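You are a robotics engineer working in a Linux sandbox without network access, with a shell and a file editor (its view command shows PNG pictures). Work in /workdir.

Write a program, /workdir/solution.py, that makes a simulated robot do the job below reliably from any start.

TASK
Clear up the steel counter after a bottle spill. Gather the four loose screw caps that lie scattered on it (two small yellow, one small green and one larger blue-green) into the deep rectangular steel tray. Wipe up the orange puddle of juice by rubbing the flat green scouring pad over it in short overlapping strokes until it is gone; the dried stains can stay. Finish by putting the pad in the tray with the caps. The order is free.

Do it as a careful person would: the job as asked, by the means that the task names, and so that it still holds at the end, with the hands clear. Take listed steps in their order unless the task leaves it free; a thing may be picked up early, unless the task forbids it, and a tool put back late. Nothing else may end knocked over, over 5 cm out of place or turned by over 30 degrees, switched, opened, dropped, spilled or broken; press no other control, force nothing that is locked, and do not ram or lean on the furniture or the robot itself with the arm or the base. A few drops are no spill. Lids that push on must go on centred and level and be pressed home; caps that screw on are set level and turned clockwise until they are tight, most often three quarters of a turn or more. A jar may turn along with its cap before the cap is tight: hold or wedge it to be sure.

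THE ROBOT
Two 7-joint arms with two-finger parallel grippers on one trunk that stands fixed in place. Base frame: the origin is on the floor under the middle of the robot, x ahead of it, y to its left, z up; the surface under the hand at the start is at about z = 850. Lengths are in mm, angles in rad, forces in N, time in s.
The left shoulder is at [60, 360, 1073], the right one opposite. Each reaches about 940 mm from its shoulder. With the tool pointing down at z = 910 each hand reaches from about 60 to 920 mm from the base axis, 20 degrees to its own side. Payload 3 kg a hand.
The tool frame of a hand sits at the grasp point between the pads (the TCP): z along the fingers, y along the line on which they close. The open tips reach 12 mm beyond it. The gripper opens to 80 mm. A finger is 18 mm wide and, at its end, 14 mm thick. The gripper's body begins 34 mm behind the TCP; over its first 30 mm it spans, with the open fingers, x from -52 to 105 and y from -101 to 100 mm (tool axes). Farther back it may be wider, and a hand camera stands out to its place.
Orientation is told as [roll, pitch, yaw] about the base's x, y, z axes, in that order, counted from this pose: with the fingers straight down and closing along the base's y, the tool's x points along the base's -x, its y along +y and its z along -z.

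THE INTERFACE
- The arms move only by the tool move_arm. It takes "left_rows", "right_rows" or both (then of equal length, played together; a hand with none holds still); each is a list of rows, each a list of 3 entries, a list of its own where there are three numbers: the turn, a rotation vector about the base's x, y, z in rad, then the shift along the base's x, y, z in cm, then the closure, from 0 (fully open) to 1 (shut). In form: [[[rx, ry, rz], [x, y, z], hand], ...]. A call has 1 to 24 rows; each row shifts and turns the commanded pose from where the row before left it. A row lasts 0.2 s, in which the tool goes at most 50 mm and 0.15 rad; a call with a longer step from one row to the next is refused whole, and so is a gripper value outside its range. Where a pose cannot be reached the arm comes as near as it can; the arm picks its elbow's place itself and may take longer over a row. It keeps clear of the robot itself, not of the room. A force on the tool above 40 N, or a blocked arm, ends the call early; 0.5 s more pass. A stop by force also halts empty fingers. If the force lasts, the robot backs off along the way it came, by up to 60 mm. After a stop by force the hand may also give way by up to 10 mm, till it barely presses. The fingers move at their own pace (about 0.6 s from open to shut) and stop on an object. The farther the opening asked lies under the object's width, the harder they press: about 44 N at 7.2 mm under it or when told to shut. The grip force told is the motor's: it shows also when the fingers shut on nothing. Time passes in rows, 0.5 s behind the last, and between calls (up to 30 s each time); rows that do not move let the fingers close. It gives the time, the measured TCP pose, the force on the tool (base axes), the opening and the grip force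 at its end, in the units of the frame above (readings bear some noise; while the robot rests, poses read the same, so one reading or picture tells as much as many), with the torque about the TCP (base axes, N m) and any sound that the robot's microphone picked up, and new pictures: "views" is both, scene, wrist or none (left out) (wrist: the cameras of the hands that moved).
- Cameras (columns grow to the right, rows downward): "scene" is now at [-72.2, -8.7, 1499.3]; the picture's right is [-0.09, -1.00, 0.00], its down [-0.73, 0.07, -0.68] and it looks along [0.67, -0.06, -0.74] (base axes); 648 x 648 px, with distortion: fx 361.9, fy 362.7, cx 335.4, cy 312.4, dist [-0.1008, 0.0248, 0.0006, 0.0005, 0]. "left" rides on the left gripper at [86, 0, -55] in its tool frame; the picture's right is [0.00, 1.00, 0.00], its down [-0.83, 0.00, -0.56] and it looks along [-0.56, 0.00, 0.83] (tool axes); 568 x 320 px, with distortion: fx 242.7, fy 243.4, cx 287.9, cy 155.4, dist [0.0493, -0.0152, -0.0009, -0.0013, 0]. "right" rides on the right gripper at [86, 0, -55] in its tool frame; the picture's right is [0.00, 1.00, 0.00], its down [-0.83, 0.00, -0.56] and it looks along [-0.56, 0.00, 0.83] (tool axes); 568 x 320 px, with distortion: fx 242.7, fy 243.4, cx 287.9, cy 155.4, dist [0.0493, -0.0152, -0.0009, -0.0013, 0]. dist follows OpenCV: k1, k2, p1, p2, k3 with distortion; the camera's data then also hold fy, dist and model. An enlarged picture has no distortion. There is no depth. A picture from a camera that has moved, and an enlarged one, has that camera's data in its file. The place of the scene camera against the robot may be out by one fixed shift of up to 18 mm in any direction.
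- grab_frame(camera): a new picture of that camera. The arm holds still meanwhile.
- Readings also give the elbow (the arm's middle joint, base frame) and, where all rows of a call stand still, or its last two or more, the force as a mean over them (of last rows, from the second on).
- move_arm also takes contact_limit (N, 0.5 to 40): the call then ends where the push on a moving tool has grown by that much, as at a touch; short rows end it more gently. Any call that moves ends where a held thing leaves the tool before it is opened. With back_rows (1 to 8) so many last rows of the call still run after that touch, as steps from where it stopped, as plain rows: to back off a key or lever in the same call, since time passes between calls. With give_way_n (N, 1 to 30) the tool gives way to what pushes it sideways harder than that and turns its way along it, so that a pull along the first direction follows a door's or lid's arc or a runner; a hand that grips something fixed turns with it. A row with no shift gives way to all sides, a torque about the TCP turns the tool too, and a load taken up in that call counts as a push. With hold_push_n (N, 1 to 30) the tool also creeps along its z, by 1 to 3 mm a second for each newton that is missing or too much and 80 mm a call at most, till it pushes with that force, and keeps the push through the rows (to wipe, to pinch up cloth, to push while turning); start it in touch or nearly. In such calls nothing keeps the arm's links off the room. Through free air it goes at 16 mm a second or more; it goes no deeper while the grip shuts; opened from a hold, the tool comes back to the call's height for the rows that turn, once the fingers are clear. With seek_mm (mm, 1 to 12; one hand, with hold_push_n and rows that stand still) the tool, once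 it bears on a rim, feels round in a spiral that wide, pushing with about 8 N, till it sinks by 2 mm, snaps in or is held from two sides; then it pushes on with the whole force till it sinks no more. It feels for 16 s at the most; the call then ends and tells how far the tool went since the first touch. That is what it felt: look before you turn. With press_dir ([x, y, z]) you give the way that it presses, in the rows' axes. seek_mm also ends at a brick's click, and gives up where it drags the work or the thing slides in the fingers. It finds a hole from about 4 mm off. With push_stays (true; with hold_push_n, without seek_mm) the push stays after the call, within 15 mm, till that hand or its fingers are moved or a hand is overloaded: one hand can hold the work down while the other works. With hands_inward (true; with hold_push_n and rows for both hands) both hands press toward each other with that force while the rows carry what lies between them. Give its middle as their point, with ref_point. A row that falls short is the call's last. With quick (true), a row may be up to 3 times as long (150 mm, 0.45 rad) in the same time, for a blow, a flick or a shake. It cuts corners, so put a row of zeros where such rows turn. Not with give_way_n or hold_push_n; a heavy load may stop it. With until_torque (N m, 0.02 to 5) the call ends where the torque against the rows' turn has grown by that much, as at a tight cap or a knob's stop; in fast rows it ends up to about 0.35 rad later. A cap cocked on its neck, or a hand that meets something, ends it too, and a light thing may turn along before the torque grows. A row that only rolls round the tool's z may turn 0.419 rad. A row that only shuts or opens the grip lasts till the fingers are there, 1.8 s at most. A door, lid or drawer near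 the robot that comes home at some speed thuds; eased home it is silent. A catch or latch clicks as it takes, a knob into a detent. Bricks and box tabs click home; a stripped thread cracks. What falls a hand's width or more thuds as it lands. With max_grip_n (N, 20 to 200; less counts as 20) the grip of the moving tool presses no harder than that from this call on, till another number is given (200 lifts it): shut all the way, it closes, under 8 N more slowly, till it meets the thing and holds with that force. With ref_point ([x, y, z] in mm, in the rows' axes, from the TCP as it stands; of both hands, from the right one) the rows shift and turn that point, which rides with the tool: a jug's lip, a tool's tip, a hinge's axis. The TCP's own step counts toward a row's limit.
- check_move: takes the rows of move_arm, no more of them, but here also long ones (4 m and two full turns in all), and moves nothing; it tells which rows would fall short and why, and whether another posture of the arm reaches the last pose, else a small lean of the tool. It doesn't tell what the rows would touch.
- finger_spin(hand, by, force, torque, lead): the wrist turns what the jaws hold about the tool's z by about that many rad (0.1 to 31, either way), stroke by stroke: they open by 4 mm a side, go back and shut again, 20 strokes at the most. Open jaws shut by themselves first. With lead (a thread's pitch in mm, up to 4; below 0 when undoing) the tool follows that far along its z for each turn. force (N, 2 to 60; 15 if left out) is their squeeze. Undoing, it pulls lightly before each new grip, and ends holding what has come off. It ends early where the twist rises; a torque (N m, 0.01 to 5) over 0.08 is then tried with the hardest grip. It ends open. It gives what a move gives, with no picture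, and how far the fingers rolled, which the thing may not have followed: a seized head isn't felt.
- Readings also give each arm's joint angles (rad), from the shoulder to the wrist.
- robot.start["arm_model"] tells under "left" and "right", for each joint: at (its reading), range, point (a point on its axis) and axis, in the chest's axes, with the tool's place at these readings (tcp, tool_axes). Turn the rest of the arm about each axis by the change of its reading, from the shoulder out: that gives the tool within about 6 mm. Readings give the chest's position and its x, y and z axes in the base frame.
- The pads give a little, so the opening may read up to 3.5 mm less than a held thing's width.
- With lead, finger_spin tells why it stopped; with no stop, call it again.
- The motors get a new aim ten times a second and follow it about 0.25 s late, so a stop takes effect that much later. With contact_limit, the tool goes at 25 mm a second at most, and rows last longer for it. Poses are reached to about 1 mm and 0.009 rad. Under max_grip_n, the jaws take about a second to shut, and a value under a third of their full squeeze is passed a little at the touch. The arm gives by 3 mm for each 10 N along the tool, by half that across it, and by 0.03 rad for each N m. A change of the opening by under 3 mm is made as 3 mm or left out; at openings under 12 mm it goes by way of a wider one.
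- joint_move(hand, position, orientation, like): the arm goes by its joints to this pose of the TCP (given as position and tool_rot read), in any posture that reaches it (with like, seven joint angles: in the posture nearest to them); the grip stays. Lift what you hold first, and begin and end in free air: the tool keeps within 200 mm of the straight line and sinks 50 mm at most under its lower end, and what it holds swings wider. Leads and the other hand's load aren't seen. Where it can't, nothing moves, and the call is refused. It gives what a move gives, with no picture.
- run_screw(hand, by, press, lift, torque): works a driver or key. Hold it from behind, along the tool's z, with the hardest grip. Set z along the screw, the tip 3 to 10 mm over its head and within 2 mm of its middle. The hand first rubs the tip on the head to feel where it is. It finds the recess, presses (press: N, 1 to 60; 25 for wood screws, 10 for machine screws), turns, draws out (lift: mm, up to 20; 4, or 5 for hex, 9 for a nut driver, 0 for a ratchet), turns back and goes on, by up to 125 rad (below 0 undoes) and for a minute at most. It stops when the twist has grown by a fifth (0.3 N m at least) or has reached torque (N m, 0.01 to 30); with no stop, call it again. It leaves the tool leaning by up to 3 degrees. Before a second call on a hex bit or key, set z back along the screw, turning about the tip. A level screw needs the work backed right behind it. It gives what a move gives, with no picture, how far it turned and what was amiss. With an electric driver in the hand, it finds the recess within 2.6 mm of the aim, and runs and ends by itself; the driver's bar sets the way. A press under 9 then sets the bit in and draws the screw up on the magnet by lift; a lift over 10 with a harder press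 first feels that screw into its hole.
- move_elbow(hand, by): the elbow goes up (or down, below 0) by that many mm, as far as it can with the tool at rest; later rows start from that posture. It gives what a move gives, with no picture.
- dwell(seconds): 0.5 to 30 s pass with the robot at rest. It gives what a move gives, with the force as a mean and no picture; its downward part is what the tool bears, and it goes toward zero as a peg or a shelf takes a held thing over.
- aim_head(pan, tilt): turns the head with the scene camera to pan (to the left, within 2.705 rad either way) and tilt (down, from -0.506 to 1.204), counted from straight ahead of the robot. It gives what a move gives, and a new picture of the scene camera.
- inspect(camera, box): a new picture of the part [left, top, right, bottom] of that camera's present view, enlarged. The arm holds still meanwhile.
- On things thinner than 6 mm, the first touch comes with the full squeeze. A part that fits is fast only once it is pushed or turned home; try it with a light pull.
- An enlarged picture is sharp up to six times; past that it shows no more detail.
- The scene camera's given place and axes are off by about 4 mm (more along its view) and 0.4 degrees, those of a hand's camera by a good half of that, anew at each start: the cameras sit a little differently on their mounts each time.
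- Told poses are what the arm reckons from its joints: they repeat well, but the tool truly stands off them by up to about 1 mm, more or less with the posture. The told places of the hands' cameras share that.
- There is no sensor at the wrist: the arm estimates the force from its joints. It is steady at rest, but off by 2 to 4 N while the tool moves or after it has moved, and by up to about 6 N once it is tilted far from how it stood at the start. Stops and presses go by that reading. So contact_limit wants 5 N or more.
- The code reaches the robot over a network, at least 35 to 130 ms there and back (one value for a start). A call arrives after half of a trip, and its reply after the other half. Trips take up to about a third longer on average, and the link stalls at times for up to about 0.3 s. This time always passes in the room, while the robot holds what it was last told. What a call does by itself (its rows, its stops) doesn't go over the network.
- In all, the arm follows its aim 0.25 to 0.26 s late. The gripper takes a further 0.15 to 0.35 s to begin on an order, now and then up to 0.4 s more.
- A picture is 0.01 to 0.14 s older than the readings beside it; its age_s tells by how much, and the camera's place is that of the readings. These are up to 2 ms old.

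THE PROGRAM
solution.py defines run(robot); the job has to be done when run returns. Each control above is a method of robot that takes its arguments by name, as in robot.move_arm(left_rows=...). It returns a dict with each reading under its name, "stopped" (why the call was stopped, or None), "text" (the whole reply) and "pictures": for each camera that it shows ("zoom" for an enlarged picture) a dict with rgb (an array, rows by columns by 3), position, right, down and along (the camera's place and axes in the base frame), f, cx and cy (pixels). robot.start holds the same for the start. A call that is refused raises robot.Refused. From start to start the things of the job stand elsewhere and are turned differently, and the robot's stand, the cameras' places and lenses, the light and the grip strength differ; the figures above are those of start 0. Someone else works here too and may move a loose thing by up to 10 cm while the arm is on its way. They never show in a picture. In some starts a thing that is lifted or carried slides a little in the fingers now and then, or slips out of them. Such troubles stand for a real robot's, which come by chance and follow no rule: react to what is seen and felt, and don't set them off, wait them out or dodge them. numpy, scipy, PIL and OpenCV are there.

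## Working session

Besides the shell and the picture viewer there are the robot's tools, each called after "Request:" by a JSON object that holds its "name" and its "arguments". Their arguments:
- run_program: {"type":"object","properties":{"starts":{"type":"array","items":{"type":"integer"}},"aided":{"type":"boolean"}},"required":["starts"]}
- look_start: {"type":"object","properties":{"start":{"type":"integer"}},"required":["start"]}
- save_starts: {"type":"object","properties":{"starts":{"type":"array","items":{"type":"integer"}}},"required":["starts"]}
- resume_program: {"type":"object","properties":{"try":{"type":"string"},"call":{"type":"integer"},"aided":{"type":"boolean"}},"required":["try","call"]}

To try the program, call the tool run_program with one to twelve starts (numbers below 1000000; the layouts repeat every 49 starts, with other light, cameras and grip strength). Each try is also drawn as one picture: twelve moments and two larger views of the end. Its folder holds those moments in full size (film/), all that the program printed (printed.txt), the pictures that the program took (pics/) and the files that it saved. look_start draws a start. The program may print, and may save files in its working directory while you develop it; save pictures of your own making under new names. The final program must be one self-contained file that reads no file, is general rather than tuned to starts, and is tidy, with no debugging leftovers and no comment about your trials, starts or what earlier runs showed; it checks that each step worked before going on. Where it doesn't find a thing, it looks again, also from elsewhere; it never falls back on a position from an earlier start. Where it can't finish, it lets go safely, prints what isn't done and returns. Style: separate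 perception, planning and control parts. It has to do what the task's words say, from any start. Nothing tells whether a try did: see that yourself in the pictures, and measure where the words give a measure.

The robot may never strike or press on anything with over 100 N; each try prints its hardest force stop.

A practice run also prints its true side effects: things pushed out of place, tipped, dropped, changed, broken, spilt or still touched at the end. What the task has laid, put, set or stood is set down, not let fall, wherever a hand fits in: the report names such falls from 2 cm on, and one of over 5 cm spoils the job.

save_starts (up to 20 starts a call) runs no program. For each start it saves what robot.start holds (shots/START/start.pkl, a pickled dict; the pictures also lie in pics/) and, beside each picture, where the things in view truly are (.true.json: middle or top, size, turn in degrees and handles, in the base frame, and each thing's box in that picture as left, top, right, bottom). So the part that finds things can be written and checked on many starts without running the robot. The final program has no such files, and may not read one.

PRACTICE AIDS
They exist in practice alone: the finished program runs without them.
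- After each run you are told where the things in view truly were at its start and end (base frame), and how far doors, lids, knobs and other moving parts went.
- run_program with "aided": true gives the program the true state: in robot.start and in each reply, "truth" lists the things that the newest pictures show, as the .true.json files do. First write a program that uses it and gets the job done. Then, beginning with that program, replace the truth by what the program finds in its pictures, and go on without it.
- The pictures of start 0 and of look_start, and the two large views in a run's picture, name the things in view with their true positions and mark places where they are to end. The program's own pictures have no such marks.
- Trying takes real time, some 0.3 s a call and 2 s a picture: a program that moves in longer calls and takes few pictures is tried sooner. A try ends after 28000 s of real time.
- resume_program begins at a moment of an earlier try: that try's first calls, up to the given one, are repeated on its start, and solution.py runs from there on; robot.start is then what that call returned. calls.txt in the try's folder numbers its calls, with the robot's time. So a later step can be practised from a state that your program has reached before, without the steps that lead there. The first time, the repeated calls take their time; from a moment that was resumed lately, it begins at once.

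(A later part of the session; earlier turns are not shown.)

Request:
{"name": "run_program", "arguments": {"starts": [58880,3805,245180,965,441084,16353,710537,38,137,398067,29441,925554]}}

```text
start 58880: the program ran to its end; ended at 188 s after 67 calls; force stops 0; side effects: none; picture: runs/030_start58880/film.png
truly, at the start (base frame, mm): lid middle [598.0, 130.0, 855.0], turned -90.0 degrees; steel pan middle [688.0, -121.0, 900.0], turned -16.0 degrees; lid middle [628.0, -350.0, 855.0], turned -90.0 degrees; lid middle [728.0, -360.0, 861.0], turned -90.0 degrees; lid middle [698.0, 140.0, 855.0], turned -90.0 degrees; scouring pad middle [800.0, 220.0, 855.0]; nail brush middle [838.0, -500.0, 867.0], turned -102.0 degrees
truly, at the end (base frame, mm): steel pan middle [688.0, -121.0, 900.0], turned -16.0 degrees; lid middle [748.0, -84.0, 865.0], turned -78.0 degrees; lid middle [604.0, -98.0, 859.0], turned 163.0 degrees; scouring pad middle [660.0, -128.0, 870.0]; nail brush middle [838.0, -500.0, 867.0], turned -102.0 degrees
truly, parts that move: kitchen scale tare button slides from 0 (shut) to 2 (open) mm: -0 at the start, -0 to -0 on the way, -0 at the end; fridge power switch turns from -9 (shut) to 9 (open) degrees: 9 at the start, 9 to 9 on the way, 9 at the end; fridge thermostat dial turns from -60 (shut) to 60 (open) degrees: 0 at the start, 0 to 0 on the way, 0 at the end; first fridge door turns from 0 (shut) to 105 (open) degrees: 0 at the start, 0 to 0 on the way, 0 at the end
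The caps and the pad are in the tray, and the puddle is wiped up.

start 3805: the program ran to its end; ended at 233 s after 177 calls; force stops 0; side effects: none; picture: runs/030_start3805/film.png
truly, at the start (base frame, mm): lid middle [497.0, 30.0, 855.0], turned -90.0 degrees; steel pan middle [665.0, -240.0, 900.0], turned -5.0 degrees; lid middle [527.0, -450.0, 855.0], turned -90.0 degrees; lid middle [627.0, -460.0, 861.0], turned -90.0 degrees; lid middle [597.0, 40.0, 855.0], turned -90.0 degrees; scouring pad middle [700.0, 120.0, 855.0]
truly, at the end (base frame, mm): lid middle [498.0, 31.0, 855.0], turned -90.0 degrees; steel pan middle [665.0, -240.0, 900.0], turned -6.0 degrees; lid middle [691.0, -233.0, 859.0], turned -90.0 degrees; lid middle [644.0, -192.0, 865.0], turned -90.0 degrees; lid middle [597.0, 40.0, 855.0], turned -90.0 degrees; scouring pad middle [700.0, 120.0, 855.0]; fridge power switch middle [414.0, 40.0, 714.0], turned to 9.0 degrees (shut -9.0, open 9.0); fridge thermostat dial middle [406.0, 125.0, 712.0], turned to 0.0 degrees (shut -60.0, open 60.0)
truly, parts that move: kitchen scale tare button slides from 0 (shut) to 2 (open) mm: -0 at the start, -0 to -0 on the way, -0 at the end; fridge power switch turns from -9 (shut) to 9 (open) degrees: 9 at the start, 9 to 9 on the way, 9 at the end; fridge thermostat dial turns from -60 (shut) to 60 (open) degrees: 0 at the start, 0 to 0 on the way, 0 at the end; first fridge door turns from 0 (shut) to 105 (open) degrees: 0 at the start, 0 to 0 on the way, 0 at the end
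d not arrive (out of reach).
Looking again: the left hand did not arrive (out of reach).
Looking again: the left hand did not arrive (out of reach).
Looking again: the left hand did not arrive (out of reach).
Looking again: the left hand did not arrive (out of reach).
Looking again: the left hand did not arrive (out of reach).
Looking again: the left hand did not arrive (out of reach).
Looking again: the left hand did not arrive (out of reach).
Looking again: the left hand did not arrive (out of reach).
Looking again: the left hand did not arrive (out of reach).
Looking again: the left hand did not arrive (out of reach).
Looking again: the left hand did not arrive (out of reach).
Looking again: the left hand did not arrive (out of reach).
Looking again: the left hand did not arrive (out of reach).
Looking again: the left hand did not arrive (out of reach).
Looking again: the left hand did not arrive (out of reach).
Looking again: the left hand did not arrive (out of reach).
Looking again: the left hand did not arrive (out of reach).
Looking again: the left hand did not arrive (out of reach).
Looking again: the left hand did not arrive (out of reach).
Looking again: the left hand did not arrive (out of reach).
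Looking again: the left hand did not arrive (out of reach).
Looking again: the left hand did not arrive (out of reach).
Looking again: the left hand did not arrive (out of reach).
Looking again: the left hand did not arrive (out of reach).
Looking again: the left hand did not arrive (out of reach).
Looking again: the left hand did not arrive (out of reach).
Looking again: the left hand did not arrive (out of reach).
Looking again: the left hand did not arrive (out of reach).
Looking again: the left hand did not arrive (out of reach).
Looking again: the left hand did not arrive (out of reach).
Looking again: the left hand did not arrive (out of reach).
Looking again: the left hand did not arrive (out of reach).
Looking again: the left hand did not arrive (out of reach).
Looking again: the left hand did not arrive (out of reach).
Looking again: the left hand did not arrive (out of reach).
Looking again: the left hand did not arrive (out of reach).
Looking again: the left hand did not arrive (out of reach).
Looking again: the left hand did not arrive (out of reach).
Looking again: the left hand did not arrive (out of reach).
Not done: a yellow cap is not in the tray; a green cap is not in the tray; the puddle is not wiped up; the pad is not in the tray.

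start 245180: the program ran to its end; ended at 186 s after 67 calls; force stops 0; side effects: none; picture: runs/030_start245180/film.png
truly, at the start (base frame, mm): lid middle [393.0, 80.0, 855.0], turned -90.0 degrees; steel pan middle [561.0, -139.0, 900.0], turned -163.0 degrees; lid middle [423.0, -400.0, 855.0], turned -90.0 degrees; lid middle [523.0, -410.0, 861.0], turned -90.0 degrees; lid middle [493.0, 90.0, 855.0], turned -90.0 degrees; scouring pad middle [650.0, 170.0, 855.0]; used mug middle [883.0, -370.0, 897.0], turned 110.0 degrees; hand scoop middle [853.0, -170.0, 871.0], turned -85.0 degrees; nail brush middle [633.0, -550.0, 867.0], turned -102.0 degrees; lid middle [983.0, -230.0, 956.0], turned -90.0 degrees; mug middle [890.0, -330.0, 1497.0], turned -140.0 degrees; mug middle [890.0, -460.0, 1497.0], turned -157.0 degrees; steel scourer middle [882.0, -501.0, 866.0]; soda crystals tub middle [983.0, -230.0, 904.0], turned -90.0 degrees
truly, at the end (base frame, mm): steel pan middle [561.0, -139.0, 900.0], turned -163.0 degrees; lid middle [608.0, -116.0, 859.0], turned -87.0 degrees; lid middle [529.0, -97.0, 865.0], turned -72.0 degrees; lid middle [626.0, -175.0, 859.0], turned -55.0 degrees; scouring pad middle [557.0, -162.0, 873.0]; nail brush middle [633.0, -550.0, 867.0], turned -102.0 degrees
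truly, parts that move: kitchen scale tare button slides from 0 (shut) to 2 (open) mm: -0 at the start, -0 to -0 on the way, -0 at the end; fridge power switch turns from -9 (shut) to 9 (open) degrees: 9 at the start, 9 to 9 on the way, 9 at the end; fridge thermostat dial turns from -60 (shut) to 60 (open) degrees: 0 at the start, 0 to 0 on the way, 0 at the end; first fridge door turns from 0 (shut) to 105 (open) degrees: 0 at the start, 0 to 0 on the way, 0 at the end
The caps and the pad are in the tray, and the puddle is wiped up.

start 965: the program ran to its end; ended at 193 s after 67 calls; force stops 0; side effects: none; picture: runs/030_start965/film.png
truly, at the start (base frame, mm): lid middle [414.0, 80.0, 855.0], turned -90.0 degrees; steel pan middle [623.0, -189.0, 900.0], turned 87.0 degrees; lid middle [444.0, -400.0, 855.0], turned -90.0 degrees; lid middle [544.0, -410.0, 861.0], turned -90.0 degrees; lid middle [514.0, 90.0, 855.0], turned -90.0 degrees; scouring pad middle [700.0, 170.0, 855.0]; teaspoon middle [824.0, 300.0, 857.0], turned -80.0 degrees; nail brush middle [654.0, -550.0, 867.0], turned -102.0 degrees; kitchen scale tare button middle [868.0, 15.0, 869.0], slid to -0.0 (shut 0.0, open 2.0)
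truly, at the end (base frame, mm): steel pan middle [623.0, -189.0, 900.0], turned 87.0 degrees; lid middle [577.0, -237.0, 859.0], turned 54.0 degrees; lid middle [674.0, -247.0, 865.0], turned -176.0 degrees; lid middle [613.0, -134.0, 859.0], turned -173.0 degrees; scouring pad middle [613.0, -174.0, 869.0]; nail brush middle [654.0, -550.0, 867.0], turned -102.0 degrees; dish brush middle [664.0, -740.0, 870.0], turned -86.0 degrees
truly, parts that move: kitchen scale tare button slides from 0 (shut) to 2 (open) mm: -0 at the start, -0 to -0 on the way, -0 at the end; sanitiser bottle trigger turns from 0 (shut) to 20 (open) degrees: -0 at the start, -0 to -0 on the way, -0 at the end; fridge power switch turns from -9 (shut) to 9 (open) degrees: 9 at the start, 9 to 9 on the way, 9 at the end; first fridge door turns from 0 (shut) to 105 (open) degrees: 0 at the start, 0 to 0 on the way, 0 at the end; fridge thermostat dial turns from -60 (shut) to 60 (open) degrees: 0 at the start, 0 to 0 on the way, 0 at the end
The caps and the pad are in the tray, and the puddle is wiped up.

start 441084: the program ran to its end; ended at 184 s after 67 calls; force stops 0; side effects: none; picture: runs/030_start441084/film.png
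truly, at the start (base frame, mm): lid middle [331.0, 30.0, 855.0], turned -90.0 degrees; steel pan middle [445.0, -239.0, 900.0], turned -160.0 degrees; lid middle [361.0, -450.0, 855.0], turned -90.0 degrees; lid middle [461.0, -460.0, 861.0], turned -90.0 degrees; lid middle [431.0, 40.0, 855.0], turned -90.0 degrees; scouring pad middle [600.0, 120.0, 855.0]; nail brush middle [571.0, -600.0, 867.0], turned -102.0 degrees
truly, at the end (base frame, mm): steel pan middle [445.0, -239.0, 900.0], turned -160.0 degrees; lid middle [489.0, -217.0, 859.0], turned -93.0 degrees; lid middle [415.0, -200.0, 865.0], turned -90.0 degrees; lid middle [503.0, -251.0, 859.0], turned -52.0 degrees; scouring pad middle [440.0, -262.0, 874.0]; nail brush middle [571.0, -600.0, 867.0], turned -102.0 degrees
truly, parts that move: fridge power switch turns from -9 (shut) to 9 (open) degrees: 9 at the start, 9 to 9 on the way, 9 at the end; kitchen scale tare button slides from 0 (shut) to 2 (open) mm: -0 at the start, -0 to -0 on the way, -0 at the end; fridge thermostat dial turns from -60 (shut) to 60 (open) degrees: 0 at the start, 0 to 0 on the way, 0 at the end; first fridge door turns from 0 (shut) to 105 (open) degrees: 0 at the start, 0 to 0 on the way, 0 at the end
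The caps and the pad are in the tray, and the puddle is wiped up.

start 16353: the program ran to its end; ended at 194 s after 67 calls; force stops 0; side effects: none; picture: runs/030_start16353/film.png
truly, at the start (base frame, mm): lid middle [385.0, 30.0, 855.0], turned -90.0 degrees; steel pan middle [514.0, -203.0, 900.0], turned 103.0 degrees; lid middle [415.0, -450.0, 855.0], turned -90.0 degrees; lid middle [515.0, -460.0, 861.0], turned -90.0 degrees; lid middle [485.0, 40.0, 855.0], turned -90.0 degrees; scouring pad middle [650.0, 120.0, 855.0]; dinner plate middle [950.0, 90.0, 1462.0], turned -113.0 degrees; dinner plate middle [950.0, 90.0, 1469.0], turned -69.0 degrees; dinner plate middle [950.0, 90.0, 1475.0], turned -88.0 degrees; dinner plate middle [950.0, 90.0, 1481.0], turned -115.0 degrees; teaspoon middle [795.0, 250.0, 857.0], turned -80.0 degrees; clear tub lid middle [945.0, 240.0, 956.0], turned -87.0 degrees
truly, at the end (base frame, mm): lid middle [483.0, -169.0, 859.0], turned -176.0 degrees; steel pan middle [514.0, -203.0, 900.0], turned 103.0 degrees; lid middle [567.0, -217.0, 865.0], turned 179.0 degrees; lid middle [513.0, -161.0, 859.0], turned 15.0 degrees; scouring pad middle [503.0, -229.0, 874.0]; nail brush middle [625.0, -600.0, 867.0], turned -102.0 degrees
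truly, parts that move: kitchen scale tare button slides from 0 (shut) to 2 (open) mm: -0 at the start, -0 to -0 on the way, -0 at the end; fridge power switch turns from -9 (shut) to 9 (open) degrees: 9 at the start, 9 to 9 on the way, 9 at the end; fridge thermostat dial turns from -60 (shut) to 60 (open) degrees: 0 at the start, 0 to 0 on the way, 0 at the end; first fridge door turns from 0 (shut) to 105 (open) degrees: 0 at the start, 0 to 0 on the way, 0 at the end
The caps and the pad are in the tray, and the puddle is wiped up.

start 710537: the program ran to its end; ended at 181 s after 67 calls; force stops 0; side effects: none; picture: runs/030_start710537/film.png
truly, at the start (base frame, mm): lid middle [439.0, 80.0, 855.0], turned -90.0 degrees; steel pan middle [501.0, -161.0, 900.0], turned 1.0 degrees; lid middle [469.0, -400.0, 855.0], turned -90.0 degrees; lid middle [569.0, -410.0, 861.0], turned -90.0 degrees; lid middle [539.0, 90.0, 855.0], turned -90.0 degrees; scouring pad middle [650.0, 170.0, 855.0]
truly, at the end (base frame, mm): steel pan middle [501.0, -161.0, 900.0], turned 1.0 degrees; lid middle [554.0, -148.0, 859.0], turned -111.0 degrees; lid middle [483.0, -113.0, 865.0], turned -93.0 degrees; lid middle [557.0, -208.0, 859.0], turned -74.0 degrees; scouring pad middle [493.0, -181.0, 873.0]; nail brush middle [679.0, -550.0, 867.0], turned -102.0 degrees
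truly, parts that move: fridge power switch turns from -9 (shut) to 9 (open) degrees: 9 at the start, 9 to 9 on the way, 9 at the end; fridge thermostat dial turns from -60 (shut) to 60 (open) degrees: 0 at the start, 0 to 0 on the way, 0 at the end; first fridge door turns from 0 (shut) to 105 (open) degrees: 0 at the start, 0 to 0 on the way, 0 at the end; kitchen scale tare button slides from 0 (shut) to 2 (open) mm: -0 at the start, -0 to -0 on the way, -0 at the end
The caps and the pad are in the tray, and the puddle is wiped up.

start 38: the program ran to its end; ended at 208 s after 78 calls; force stops 0; side effects: none; picture: runs/030_start38/film.png
truly, at the start (base frame, mm): lid middle [419.0, 130.0, 855.0], turned -90.0 degrees; steel pan middle [589.0, -90.0, 900.0], turned 29.0 degrees; lid middle [449.0, -350.0, 855.0], turned -90.0 degrees; lid middle [549.0, -360.0, 861.0], turned -90.0 degrees; lid middle [519.0, 140.0, 855.0], turned -90.0 degrees; scouring pad middle [700.0, 220.0, 855.0]
truly, at the end (base frame, mm): lid middle [571.0, -152.0, 859.0], turned -83.0 degrees; steel pan middle [589.0, -90.0, 900.0], turned 29.0 degrees; lid middle [541.0, -105.0, 859.0], turned -27.0 degrees; lid middle [591.0, -36.0, 865.0], turned -51.0 degrees; scouring pad middle [612.0, -89.0, 872.0]; nail brush middle [659.0, -500.0, 867.0], turned -102.0 degrees
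truly, parts that move: kitchen scale tare button slides from 0 (shut) to 2 (open) mm: -0 at the start, -0 to -0 on the way, -0 at the end; fridge power switch turns from -9 (shut) to 9 (open) degrees: 9 at the start, 9 to 9 on the way, 9 at the end; fridge thermostat dial turns from -60 (shut) to 60 (open) degrees: 0 at the start, 0 to 0 on the way, 0 at the end; first fridge door turns from 0 (shut) to 105 (open) degrees: 0 at the start, 0 to 0 on the way, 0 at the end
Looking again: the right hand did not arrive (stopped in row 4 (right hand): the held thing left the tool; the commanded pose is now the measured one).
The caps and the pad are in the tray, and the puddle is wiped up.

start 137: the program ran to its end; ended at 182 s after 67 calls; force stops 0; side effects: none; picture: runs/030_start137/film.png
truly, at the start (base frame, mm): lid middle [407.0, 80.0, 855.0], turned -90.0 degrees; steel pan middle [574.0, -172.0, 900.0], turned 9.0 degrees; lid middle [437.0, -400.0, 855.0], turned -90.0 degrees; lid middle [537.0, -410.0, 861.0], turned -90.0 degrees; lid middle [507.0, 90.0, 855.0], turned -90.0 degrees; scouring pad middle [650.0, 170.0, 855.0]; dinner plate middle [950.0, 140.0, 1462.0], turned -113.0 degrees; dinner plate middle [950.0, 140.0, 1469.0], turned -69.0 degrees; teaspoon middle [817.0, 300.0, 857.0], turned -80.0 degrees; dinner plate middle [950.0, 140.0, 1475.0], turned -88.0 degrees; dinner plate middle [950.0, 140.0, 1481.0], turned -115.0 degrees; kitchen scale tare button middle [861.0, 15.0, 869.0], slid to -0.0 (shut 0.0, open 2.0); clear tub lid middle [967.0, 290.0, 956.0], turned -87.0 degrees
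truly, at the end (base frame, mm): steel pan middle [574.0, -172.0, 900.0], turned 9.0 degrees; lid middle [633.0, -151.0, 859.0], turned -77.0 degrees; lid middle [545.0, -130.0, 865.0], turned -80.0 degrees; lid middle [525.0, -194.0, 859.0], turned -75.0 degrees; scouring pad middle [564.0, -192.0, 874.0]; nail brush middle [647.0, -550.0, 867.0], turned -102.0 degrees
truly, parts that move: kitchen scale tare button slides from 0 (shut) to 2 (open) mm: -0 at the start, -0 to -0 on the way, -0 at the end; fridge power switch turns from -9 (shut) to 9 (open) degrees: 9 at the start, 9 to 9 on the way, 9 at the end; fridge thermostat dial turns from -60 (shut) to 60 (open) degrees: 0 at the start, 0 to 0 on the way, 0 at the end; first fridge door turns from 0 (shut) to 105 (open) degrees: 0 at the start, 0 to 0 on the way, 0 at the end
The caps and the pad are in the tray, and the puddle is wiped up.

start 398067: the program ran to its end; ended at 185 s after 67 calls; force stops 0; side effects: none; picture: runs/030_start398067/film.png
truly, at the start (base frame, mm): lid middle [444.0, 80.0, 855.0], turned -90.0 degrees; steel pan middle [513.0, -198.0, 900.0], turned -167.0 degrees; lid middle [474.0, -400.0, 855.0], turned -90.0 degrees; lid middle [574.0, -410.0, 861.0], turned -90.0 degrees; lid middle [544.0, 90.0, 855.0], turned -90.0 degrees; scouring pad middle [650.0, 170.0, 855.0]
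truly, at the end (base frame, mm): lid middle [480.0, -262.0, 859.0], turned -92.0 degrees; steel pan middle [513.0, -198.0, 900.0], turned -167.0 degrees; lid middle [466.0, -201.0, 859.0], turned -70.0 degrees; lid middle [529.0, -146.0, 865.0], turned -87.0 degrees; scouring pad middle [534.0, -209.0, 871.0]; nail brush middle [684.0, -550.0, 867.0], turned -102.0 degrees
truly, parts that move: fridge power switch turns from -9 (shut) to 9 (open) degrees: 9 at the start, 9 to 9 on the way, 9 at the end; fridge thermostat dial turns from -60 (shut) to 60 (open) degrees: 0 at the start, 0 to 0 on the way, 0 at the end; first fridge door turns from 0 (shut) to 105 (open) degrees: 0 at the start, 0 to 0 on the way, 0 at the end; kitchen scale tare button slides from 0 (shut) to 2 (open) mm: -0 at the start, -0 to -0 on the way, -0 at the end
The caps and the pad are in the tray, and the puddle is wiped up.

start 29441: the program ran to its end; ended at 181 s after 67 calls; force stops 0; side effects: none; picture: runs/030_start29441/film.png
truly, at the start (base frame, mm): lid middle [385.0, 30.0, 855.0], turned -90.0 degrees; steel pan middle [575.0, -203.0, 900.0], turned 154.0 degrees; lid middle [415.0, -450.0, 855.0], turned -90.0 degrees; lid middle [515.0, -460.0, 861.0], turned -90.0 degrees; lid middle [485.0, 40.0, 855.0], turned -90.0 degrees; scouring pad middle [650.0, 120.0, 855.0]; teaspoon middle [795.0, 250.0, 857.0], turned -80.0 degrees; mug middle [890.0, -380.0, 1497.0], turned -140.0 degrees; clear tub lid middle [945.0, 240.0, 956.0], turned -87.0 degrees; side plate middle [950.0, -180.0, 1460.0], turned -113.0 degrees; mug middle [890.0, -510.0, 1497.0], turned -157.0 degrees
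truly, at the end (base frame, mm): steel pan middle [575.0, -203.0, 900.0], turned 154.0 degrees; lid middle [533.0, -176.0, 859.0], turned -142.0 degrees; lid middle [656.0, -179.0, 865.0], turned -99.0 degrees; lid middle [519.0, -199.0, 859.0], turned -104.0 degrees; scouring pad middle [561.0, -205.0, 866.0]; nail brush middle [625.0, -600.0, 867.0], turned -102.0 degrees
truly, parts that move: kitchen scale tare button slides from 0 (shut) to 2 (open) mm: -0 at the start, -0 to -0 on the way, -0 at the end; fridge power switch turns from -9 (shut) to 9 (open) degrees: 9 at the start, 9 to 9 on the way, 9 at the end; fridge thermostat dial turns from -60 (shut) to 60 (open) degrees: 0 at the start, 0 to 0 on the way, 0 at the end; first fridge door turns from 0 (shut) to 105 (open) degrees: 0 at the start, 0 to 0 on the way, 0 at the end
The caps and the pad are in the tray, and the puddle is wiped up.

start 925554: the program ran to its end; ended at 199 s after 72 calls; force stops 0; side effects: none; picture: runs/030_start925554/film.png
truly, at the start (base frame, mm): lid middle [421.0, 80.0, 855.0], turned -90.0 degrees; steel pan middle [529.0, -165.0, 900.0], turned -103.0 degrees; lid middle [451.0, -400.0, 855.0], turned -90.0 degrees; lid middle [551.0, -410.0, 861.0], turned -90.0 degrees; lid middle [521.0, 90.0, 855.0], turned -90.0 degrees; scouring pad middle [700.0, 170.0, 855.0]; dinner plate middle [1000.0, 140.0, 1462.0], turned -113.0 degrees; teaspoon middle [831.0, 300.0, 857.0], turned -80.0 degrees; dinner plate middle [1000.0, 140.0, 1469.0], turned -69.0 degrees; dinner plate middle [1000.0, 140.0, 1475.0], turned -88.0 degrees; dinner plate middle [1000.0, 140.0, 1481.0], turned -115.0 degrees; clear tub lid middle [981.0, 290.0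, 956.0], turned -87.0 degrees
truly, at the end (base frame, mm): lid middle [522.0, -118.0, 859.0], turned 117.0 degrees; steel pan middle [529.0, -165.0, 900.0], turned -103.0 degrees; lid middle [478.0, -182.0, 859.0], turned 2.0 degrees; lid middle [594.0, -119.0, 865.0], turned 180.0 degrees; scouring pad middle [536.0, -227.0, 865.0]; nail brush middle [661.0, -550.0, 867.0], turned -102.0 degrees
truly, parts that move: kitchen scale tare button slides from 0 (shut) to 2 (open) mm: -0 at the start, -0 to -0 on the way, -0 at the end; fridge power switch turns from -9 (shut) to 9 (open) degrees: 9 at the start, 9 to 9 on the way, 9 at the end; fridge thermostat dial turns from -60 (shut) to 60 (open) degrees: 0 at the start, 0 to 0 on the way, 0 at the end; first fridge door turns from 0 (shut) to 105 (open) degrees: 0 at the start, 0 to 0 on the way, 0 at the end
Looking again: the left hand does not hold its load.
The caps and the pad are in the tray, and the puddle is wiped up.
```

```bash
cd /workdir; ls; ls runs | tail -20; cat runs/030_start3805/printed.txt | head -20; head -120 runs/030_start3805/calls.txt
```

```text
__pycache__
dev
pics
runs
shots
solution.py
src
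start0
029_start252794
029_start267791
029_start268284
029_start2712
029_start272012
029_start277906
029_start35585
029_start396863
030_start137
030_start16353
030_start245180
030_start29441
030_start38
030_start3805
030_start398067
030_start441084
030_start58880
030_start710537
030_start925554
030_start965
Looking again: the right hand did not arrive (out of reach).
Looking again: the left hand did not arrive (out of reach).
Looking again: the left hand did not arrive (out of reach).
Looking again: the left hand did not arrive (out of reach).
Looking again: the left hand did not arrive (out of reach).
Looking again: the left hand did not arrive (out of reach).
Looking again: the left hand did not arrive (out of reach).
Looking again: the left hand did not arrive (out of reach).
Looking again: the left hand did not arrive (out of reach).
Looking again: the left hand did not arrive (out of reach).
Looking again: the left hand did not arrive (out of reach).
Looking again: the left hand did not arrive (out of reach).
Looking again: the left hand did not arrive (out of reach).
Looking again: the left hand did not arrive (out of reach).
Looking again: the left hand did not arrive (out of reach).
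Looking again: the left hand did not arrive (out of reach).
Looking again: the left hand did not arrive (out of reach).
Looking again: the left hand did not arrive (out of reach).
Looking again: the left hand did not arrive (out of reach).
Looking again: the left hand did not arrive (out of reach).
1 3.5 s move_arm
2 6.6 s move_arm
3 9.2 s move_arm
4 10.5 s move_arm
5 15.1 s move_arm
6 17.4 s move_arm
7 19.4 s move_arm
8 22.3 s move_arm
9 28.9 s move_arm
10 30.4 s move_arm
11 31.4 s move_arm
12 32.9 s move_arm
13 35.0 s move_arm
14 36.3 s move_arm
15 41.3 s move_arm
16 43.4 s move_arm
17 45.5 s move_arm
18 48.8 s move_arm
19 55.6 s move_arm
20 57.0 s move_arm
21 58.1 s move_arm
22 59.6 s move_arm
23 62.3 s move_arm
24 64.6 s move_arm
25 65.9 s move_arm
26 70.9 s move_arm
27 73.0 s move_arm
28 75.1 s move_arm
29 77.7 s move_arm
30 79.2 s move_arm
31 80.7 s move_arm
32 81.5 s move_arm
33 85.6 s move_arm
34 86.9 s move_arm
35 87.9 s move_arm
36 89.7 s move_arm
37 91.8 s move_arm
38 94.8 s move_arm
39 95.7 s move_arm
40 96.5 s move_arm
41 97.9 s move_arm
42 98.7 s move_arm
43 99.5 s move_arm
44 100.8 s move_arm
45 101.7 s move_arm
46 102.5 s move_arm
47 103.8 s move_arm
48 104.7 s move_arm
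49 105.5 s move_arm
50 106.8 s move_arm
51 107.7 s move_arm
52 108.5 s move_arm
53 109.8 s move_arm
54 110.6 s move_arm
55 111.5 s move_arm
56 112.8 s move_arm
57 113.6 s move_arm
58 114.5 s move_arm
59 115.8 s move_arm
60 116.6 s move_arm
61 117.5 s move_arm
62 118.7 s move_arm
63 119.5 s move_arm
64 120.4 s move_arm
65 121.7 s move_arm
66 122.5 s move_arm
67 123.4 s move_arm
68 124.7 s move_arm
69 125.5 s move_arm
70 126.4 s move_arm
71 127.7 s move_arm
72 128.5 s move_arm
73 129.4 s move_arm
74 130.7 s move_arm
75 131.5 s move_arm
76 132.4 s move_arm
77 133.7 s move_arm
78 134.5 s move_arm
79 135.3 s move_arm
80 136.7 s move_arm
81 137.5 s move_arm
82 138.3 s move_arm
83 139.6 s move_arm
84 140.5 s move_arm
85 141.3 s move_arm
86 142.6 s move_arm
87 143.4 s move_arm
88 144.3 s move_arm
89 145.5 s move_arm
90 146.4 s move_arm
91 147.2 s move_arm
92 148.5 s move_arm
93 149.3 s move_arm
94 150.2 s move_arm
95 151.5 s move_arm
96 152.3 s move_arm
97 153.2 s move_arm
98 154.4 s move_arm
99 155.3 s move_arm
100 156.1 s move_arm
101 157.4 s move_arm
102 158.2 s move_arm
103 159.1 s move_arm
104 160.3 s move_arm
105 161.1 s move_arm
106 162.0 s move_arm
107 163.3 s move_arm
108 164.1 s move_arm
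109 164.9 s move_arm
110 166.2 s move_arm
111 167.1 s move_arm
112 167.9 s move_arm
113 169.2 s move_arm
114 170.0 s move_arm
115 170.9 s move_arm
116 172.2 s move_arm
117 173.0 s move_arm
118 173.9 s move_arm
119 175.2 s move_arm
120 176.0 s move_arm
```

```bash
cd /workdir; wc -l src/*; cat src/p0_head.py; cat src/p2_planning.py
```

```text
  166 src/p0_head.py
  355 src/p1_perception.py
  256 src/p2_planning.py
  705 src/p3_control.py
 1482 total
"""Clear a counter after a spill: caps into the tray, puddle wiped up, pad into the tray.

Lengths are in mm, angles in rad and forces in N, in the robot's base frame.
The file has four parts: geometry, perception, planning and control.
"""
import contextlib
import itertools
import math
from dataclasses import dataclass, replace

import cv2
import numpy as np
from scipy.optimize import minimize
from scipy.spatial.transform import Rotation

COUNTER_Z = 850.0
WORK_AREA = ((200.0, 900.0), (-720.0, 480.0))

TRAY_HALF = np.array([162.5, 132.5])
TRAY_CORNER = 35.0
RIM_WIDTH = 15.0
RIM_Z = COUNTER_Z + 100.0
TRAY_FLOOR_Z = COUNTER_Z + 3.0
WALL_TAPER = 10.0

PAD_SIZE = np.array([146.0, 97.0])
PAD_THICKNESS = 9.0

FINGER_REACH = 12.0
FULL_OPENING = 80.0
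FINGERS_DOWN = np.diag([-1.0, 1.0, -1.0])


@dataclass(frozen=True)
class CapKind:
    """free_skirt is how much of the cap's thin lower edge a grasp leaves untouched."""
    colour: str
    radius: float
    height: float
    free_skirt: float
    count: int


CAP_KINDS = (
    CapKind("yellow", 13.5, 11.0, 3.5, 2),
    CapKind("green", 13.5, 11.0, 3.5, 1),
    CapKind("teal", 24.0, 22.0, 8.0, 1),
)


# --------------------------------------------------------------------------- geometry

def turn2(angle):
    c, s = math.cos(angle), math.sin(angle)
    return np.array([[c, -s], [s, c]])


def at_height(xy, z):
    xy = np.asarray(xy, float)
    return np.concatenate([xy, np.full(xy.shape[:-1] + (1,), float(z))], axis=-1)


def distance(a, b):
    return float(np.linalg.norm(np.asarray(a, float) - b))


def wrap(angle, period=2 * math.pi):
    return (angle + period / 2) % period - period / 2


def box_points(xs, ys, zs):
    return np.stack(np.meshgrid(xs, ys, zs, indexing="ij"), -1).reshape(-1, 3).astype(float)


def in_work_area(xy):
    return all(low < value < high for value, (low, high) in zip(xy, WORK_AREA))


def tool_axes(yaw, lean):
    """Fingers down, turned by yaw, then leant towards the hand camera's side."""
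    c, s = math.cos(lean), math.sin(lean)
    turn = np.eye(3)
    turn[:2, :2] = turn2(yaw)
    return turn @ np.array([[c, 0.0, -s], [0.0, 1.0, 0.0], [s, 0.0, c]]) @ FINGERS_DOWN


@dataclass(frozen=True)
class Pose:
    position: np.ndarray
    yaw: float = 0.0
    lean: float = 0.0

    @property
    def axes(self):
        return tool_axes(self.yaw, self.lean)

    def to_base(self, tool_points):
        return self.position + np.asarray(tool_points, float) @ self.axes.T

    def backed_to(self, z):
        """The pose drawn back along the fingers until the TCP is at height z."""
        along = self.axes[:, 2]
        return replace(self, position=self.position + along * (z - self.position[2]) / along[2])

    def at_z(self, z):
        return replace(self, position=at_height(self.position[:2], z))

    def shifted(self, xy):
        return replace(self, position=self.position + at_height(xy, 0.0))


@dataclass(frozen=True)
class Tray:
    xy: np.ndarray
    yaw: float

    def to_base(self, local):
        return self.xy + np.asarray(local, float) @ turn2(self.yaw).T

    def to_local(self, xy):
        return (np.asarray(xy, float) - self.xy) @ turn2(self.yaw)

    def outside_by(self, xy, inset=0.0):
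        """Signed distance from the rim's outer edge, drawn in by inset; negative inside."""
        corner = max(TRAY_CORNER - inset, 20.0)
        q = np.abs(self.to_local(xy)) - (TRAY_HALF - inset - corner)
        return np.linalg.norm(np.maximum(q, 0), axis=-1) + np.minimum(q.max(-1), 0) - corner

    def holds(self, xy):
        return bool(self.outside_by(xy, RIM_WIDTH + WALL_TAPER) < 0)

    def shift_from(self, other):
        """How far the rim lies from the other tray's rim, at the most."""
        swing = abs(wrap(self.yaw - other.yaw, math.pi)) * TRAY_HALF[0]
        return distance(self.xy, other.xy) + swing


@dataclass(frozen=True)
class Cap:
    kind: CapKind
    xy: np.ndarray
    fit: float = 1.0
    sightings: int = 1

    def same_as(self, other):
        return self.kind == other.kind and distance(self.xy, other.xy) < 1.7 * self.kind.radius


def of_kind(caps, kind):
    return [cap for cap in caps if cap.kind == kind]


@dataclass(frozen=True)
class Pad:
    xy: np.ndarray
    yaw: float
    fit: float = 1.0


@dataclass(frozen=True)
class Puddle:
    outline: np.ndarray
    xy: np.ndarray
    area: float


# --------------------------------------------------------------------------- planning

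TRAVEL_Z = RIM_Z + 45.0
PAD_TRAVEL_Z = RIM_Z + 60.0
LOOK_Z = RIM_Z + 100.0
PAD_HOVER_Z = COUNTER_Z + 52.0
WRIST_LENGTH = 207.0
MAX_STRETCH = 708.0
EASY_STRETCH = 670.0
CAP_GAP = 13.0
CAP_ROOM = 28.0           # from a cap's middle to the rim, for the hand to fit
MAX_TRAY_SHIFT = 38.0
PINCH_OPENING = 72.0
STROKE_LENGTH = 60.0
STROKE_SPACING = 7.0

HAND_EDGES = box_points([-52, 105], [-101, 101], np.linspace(-34, -124, 10))
HAND_BODY = np.concatenate([
    box_points([-52, 105], np.linspace(-101, 101, 13), np.linspace(-34, -124, 10)),
    box_points(np.linspace(-52, 105, 9), [-101, 101], np.linspace(-34, -124, 10)),
])


def finger_tips(opening):
    ys = opening / 2 + np.array([0.0, 7.0, 14.0])
    return box_points([-9, 0, 9], np.concatenate([ys, -ys]), [FINGER_REACH])


def nearest_gap(points, others):
    if len(others) == 0:
        return math.inf
    return float(np.linalg.norm(points[:, None, :2] - np.asarray(others)[None], axis=-1).min())


def room_beside(pose, tray):
    """The gap between the hand's body and the outside of the tray."""
    body = pose.to_base(HAND_BODY)
    sideways = tray.outside_by(body[:, :2]) + RIM_WIDTH * (body[:, 2] < RIM_Z - 12)
    above = body[:, 2] - RIM_Z
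    return float(np.where(above > 0, np.hypot(np.maximum(sideways, 0), above), sideways).min())


def room_within(pose, tray, shifts=(0.0, 0.0)):
    """The gap between the hand's body and the tray's walls, for each shift of the pose."""
    body = pose.to_base(HAND_EDGES)
    body = body[body[:, 2] < RIM_Z + 15]
    taper = WALL_TAPER * np.clip((RIM_Z - body[:, 2]) / (RIM_Z - COUNTER_Z), 0, 1)
    places = body[:, :2] + np.asarray(shifts)[..., None, :]
    return (-tray.outside_by(places, RIM_WIDTH) - taper).min(-1)


@dataclass(frozen=True)
class Reach:
    """What one arm can reach with its fingers down; outward is +1 for the left, -1 the right."""
    shoulder: np.ndarray
    outward: float

    @property
    def working_yaw(self):
        """The yaw that has the hand's camera on the outer side."""
        return -self.outward * math.pi / 2

    def stretch(self, pose):
        wrist = pose.to_base([0, 0, -WRIST_LENGTH]) - self.shoulder
        return math.hypot(np.linalg.norm(wrist[:2]) - 88.0, wrist[2])

    def yaws(self, xy, base, period):
        """Those of base + k * period that the last joint allows at xy."""
        dx, dy = xy - self.shoulder[:2]
        middle = math.atan2(dy, dx) - 0.8 * self.outward
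        first = middle + wrap(base - middle, period)
        steps = math.ceil(math.pi / period)
        yaws = first + period * np.arange(-steps, steps + 1)
        return yaws[np.abs(yaws - middle) < 2.3]

    def effort(self, pose, from_yaw):
        """A cost for stretching, leaning and turning; infinite out of reach."""
        stretch = max(self.stretch(pose), self.stretch(pose.at_z(LOOK_Z)) - 10)
        if stretch > MAX_STRETCH:
            return math.inf
        return (0.5 * max(stretch - EASY_STRETCH, 0) + 35 * abs(pose.lean)
                + 3 * abs(pose.yaw - from_yaw))


def cheapest(options):
    cost, choice = min(options, key=lambda option: option[0], default=(math.inf, None))
    return choice if cost < math.inf else None


def plan_look(tray, reach, viewpoint=0):
    """A pose from which the hand's camera sees the counter on its own side of the tray."""
    back, aside, yaw = ((110, 310, 0.35), (-40, 330, 0.9), (190, 400, 0.0))[viewpoint % 3]
    x = min(max(tray.xy[0] - back, 300.0), 600.0)
    position = np.array([x, tray.xy[1] + aside * reach.outward, COUNTER_Z + 330])
    return Pose(position, -yaw * reach.outward, -0.25)


def plan_look_into(tray, reach):
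    """A pose from which the hand's camera sees the whole floor of the tray."""
    return Pose(at_height(tray.xy, COUNTER_Z + 260), reach.working_yaw, -0.3)


def plan_waiting(tray, reach, work_xy):
    """Where an idle hand waits: on its own side, and well away from the other hand's work."""
    pose = plan_look(tray, reach)
    further = max(reach.outward * (work_xy[1] - pose.position[1]) + 300, 0)
    return pose.shifted([0, reach.outward * further])


def plan_cap_grasp(cap, tray, clutter, reach, from_yaw):
    """A grasp that keeps the hand off the tray and the fingers off the cap's neighbours."""
    clutter = [xy for xy in clutter if distance(xy, cap.xy) > cap.kind.radius + 9]
    tips = finger_tips(2 * (cap.kind.radius + CAP_GAP))
    options = []
    for lean, off_centre in itertools.product(np.radians([0, 7, 14, 20]), (0.0, 5.0)):
        for yaw in reach.yaws(cap.xy, tray.yaw, math.radians(10)):
            xy = cap.xy - off_centre * turn2(yaw)[:, 0]
            pose = Pose(at_height(xy, COUNTER_Z + FINGER_REACH + cap.kind.free_skirt), yaw, lean)
            room = room_beside(pose, tray)
            if room < 2:
                continue
            crowding = 10 - min(nearest_gap(pose.to_base(tips), clutter), 10)
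            if lean > 0.2:
                under_camera = pose.to_base([[90, 0, -40]])
                crowding += 0.5 * (25 - min(nearest_gap(under_camera, clutter), 25))
            cost = (reach.effort(pose, from_yaw) + 2 * crowding + 2.2 * off_centre
                    - 1.3 * min(room, 9) - 1.3 * min(room, 16) - 0.2 * min(room, 35))
            options.append((cost, pose))
    return cheapest(options)


def plan_tray_shift(tray, first_xy, xy):
    """The shift that draws the tray off a cap at xy, and keeps it near its first place."""
    local = tray.to_local(xy)
    side = np.argmax(np.abs(local) - TRAY_HALF)
    away = -np.sign(local[side]) * turn2(tray.yaw)[:, side]
    for length in np.arange(CAP_ROOM + 8 - tray.outside_by(xy), 3, -2.0):
        if distance(tray.xy + length * away, first_xy) < MAX_TRAY_SHIFT:
            return length * away
    return None


def plan_tray_push(tray, shift, reach):
    """Where the fingers touch the inside of the wall that leads when the tray is shifted."""
    heading = math.atan2(shift[1], shift[0])
    away = turn2(heading)[:, 0]
    to_wall = np.abs(away @ turn2(tray.yaw)) @ TRAY_HALF - RIM_WIDTH
    touch = at_height(tray.xy + (to_wall - 11) * away, RIM_Z - FINGER_REACH)
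    poses = [Pose(touch, yaw) for yaw in reach.yaws(touch[:2], heading, math.pi)]
    return cheapest((reach.effort(pose.shifted(shift), reach.working_yaw), pose) for pose in poses)


def poses_in_tray(tray, reach, z):
    """Poses at height z in the tray that leave the hand some room, each with that room."""
    places = tray.to_base(box_points(np.arange(-85, 86, 5), np.arange(-60, 61, 5), [0])[:, :2])
    for yaw in reach.yaws(tray.xy, tray.yaw, math.pi / 2):
        for lean in np.radians([0, 6, 12]):
            rooms = room_within(Pose(at_height([0, 0], z), yaw, lean), tray, places)
            for xy, room in zip(places[rooms >= 10], rooms[rooms >= 10]):
                yield Pose(at_height(xy, z), yaw, lean), float(room)


def reaches_tray(tray, reach):
    poses = poses_in_tray(tray, reach, TRAY_FLOOR_Z + FINGER_REACH)
    return any(reach.effort(pose, pose.yaw) < math.inf for pose, _ in poses)


def plan_cap_rest(kind, grasp, tray, stored, reach):
    """Where to set a cap down in the tray, clear of the caps that are there."""
    tips = finger_tips(2 * kind.radius + CAP_GAP)
    options = []
    for pose, room in poses_in_tray(tray, reach, TRAY_FLOOR_Z + FINGER_REACH):
        gaps = [min(distance(pose.position[:2], cap.xy) - kind.radius,
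                    nearest_gap(pose.to_base(tips), [cap.xy])) - cap.kind.radius for cap in stored]
        gap = min(gaps + [16.0])
        aside = np.minimum(np.abs(tray.to_local(pose.position[:2])), 50).sum()
        cost = (reach.effort(pose, grasp.yaw) - 4 * min(room, 14) - 0.2 * min(room, 20)
                - 0.7 * gap - 5 * min(gap - 6, 0) - 0.4 * aside + 10 * abs(pose.lean - grasp.lean))
        options.append((cost, pose))
    return cheapest(options)


def plan_pad_pinch(pad, tray, reach, from_yaw):
    """The fingers stand on the pad near its middle, and close across its short side if they can."""
    room_for = room_within if tray.holds(pad.xy) else room_beside
    options = []
    for (length, width), turn in ((PAD_SIZE, 0.0), (PAD_SIZE[::-1], math.pi / 2)):
        offsets = box_points(np.linspace(-1, 1, 9) * (length / 2 - 24),
                             np.linspace(-1, 1, 3) * (width / 2 - 40), [-0.3, 0, 0.3])
        for along, across, skew in offsets:
            xy = pad.xy + turn2(pad.yaw + turn) @ [along, across]
            awry = 0.6 * abs(along) + 1.5 * abs(across) + 50 * abs(skew) + 200 * turn
            for yaw in reach.yaws(xy, pad.yaw + turn + skew, math.pi):
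                pose = Pose(at_height(xy, COUNTER_Z + PAD_THICKNESS + FINGER_REACH), yaw)
                room = room_for(pose, tray)
                if room >= 5:
                    options.append((reach.effort(pose, from_yaw) + awry - min(room, 20), pose))
    return cheapest(options)


def plan_pad_carry(start, goal, tray):
    """The poses by which the pad goes to goal: low over the counter unless the tray is between."""
    steps = np.linspace(start.position, goal.position, 12)
    if all(room_beside(replace(goal, position=position), tray) > 2 for position in steps):
        return [goal]
    return [start.at_z(PAD_TRAVEL_Z), goal.at_z(PAD_TRAVEL_Z), goal]


def plan_strokes(points, yaw, tray):
    """A zigzag of short overlapping strokes, along the line of the jaws, that covers points."""
    axes = turn2(yaw + math.pi / 2)
    local = points @ axes
    middle = (local.min(0) + local.max(0)) / 2
    half = np.maximum(np.ptp(local, axis=0) / 2 + 3, [20.0, 12.0])
    length = min(2 * half[0], STROKE_LENGTH)
    count = math.ceil(2 * half[0] / STROKE_LENGTH - 0.3)
    bands = np.linspace(-1, 1, count) * (half[0] - length / 2) if count > 1 else [0.0]
    lanes = np.linspace(-half[1], half[1], math.ceil(2 * half[1] / STROKE_SPACING) + 1)
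    path = []
    for number, band in enumerate(bands):
        for lane in lanes[::(-1) ** number]:
            path.append((band + (-1) ** len(path) * length / 2, lane))
    poses = [Pose(at_height(xy, COUNTER_Z + FINGER_REACH + 4), yaw)
             for xy in (np.array(path) + middle) @ axes.T]
    return [pose for pose in poses if room_beside(pose, tray) > 5]


def plan_pad_aside(puddle, yaw, tray, reach):
    """Where to hold the pad so that the scene camera sees the wiped place."""
    options = []
    for rank, offset in enumerate(([150, -40], [150, 10], [110, 60], [110, -90])):
        pose = Pose(at_height(puddle.xy + offset, PAD_HOVER_Z), yaw)
        if room_beside(pose, tray) > 15:
            options.append((reach.effort(pose, yaw) + 20 * rank, pose))
    return cheapest(options) or Pose(at_height(puddle.xy, LOOK_Z), yaw)


def plan_pad_rest(tray, stored, reach, from_yaw):
    """Where to lay the pad in the tray: clear of the walls, and over as few caps as it can be."""
    corners = box_points([-1, 1], [-1, 1], [0]) * np.append(PAD_SIZE / 2, 0)
    options = []
    for pose, room in poses_in_tray(tray, reach, TRAY_FLOOR_Z + FINGER_REACH + 3):
        margin = -tray.outside_by(pose.to_base(corners)[:, :2], RIM_WIDTH + WALL_TAPER).max()
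        if margin < 5:
            continue
        cost = reach.effort(pose, from_yaw) - 3 * min(room, 18) - 0.5 * min(margin, 20)
        for cap in stored:
            local = (cap.xy - pose.position[:2]) @ turn2(pose.yaw)
            overlap = max((PAD_SIZE / 2 + cap.kind.radius - np.abs(local)).min(), 0)
            from_jaws = math.hypot(local[0], max(abs(local[1]) - FULL_OPENING / 2, 0))
            under_fingers = max(cap.kind.radius + 16 - from_jaws, 0)
            cost += cap.kind.height * (0.008 * overlap + 0.02 * under_fingers)
        options.append((cost, pose))
    return cheapest(options)
```

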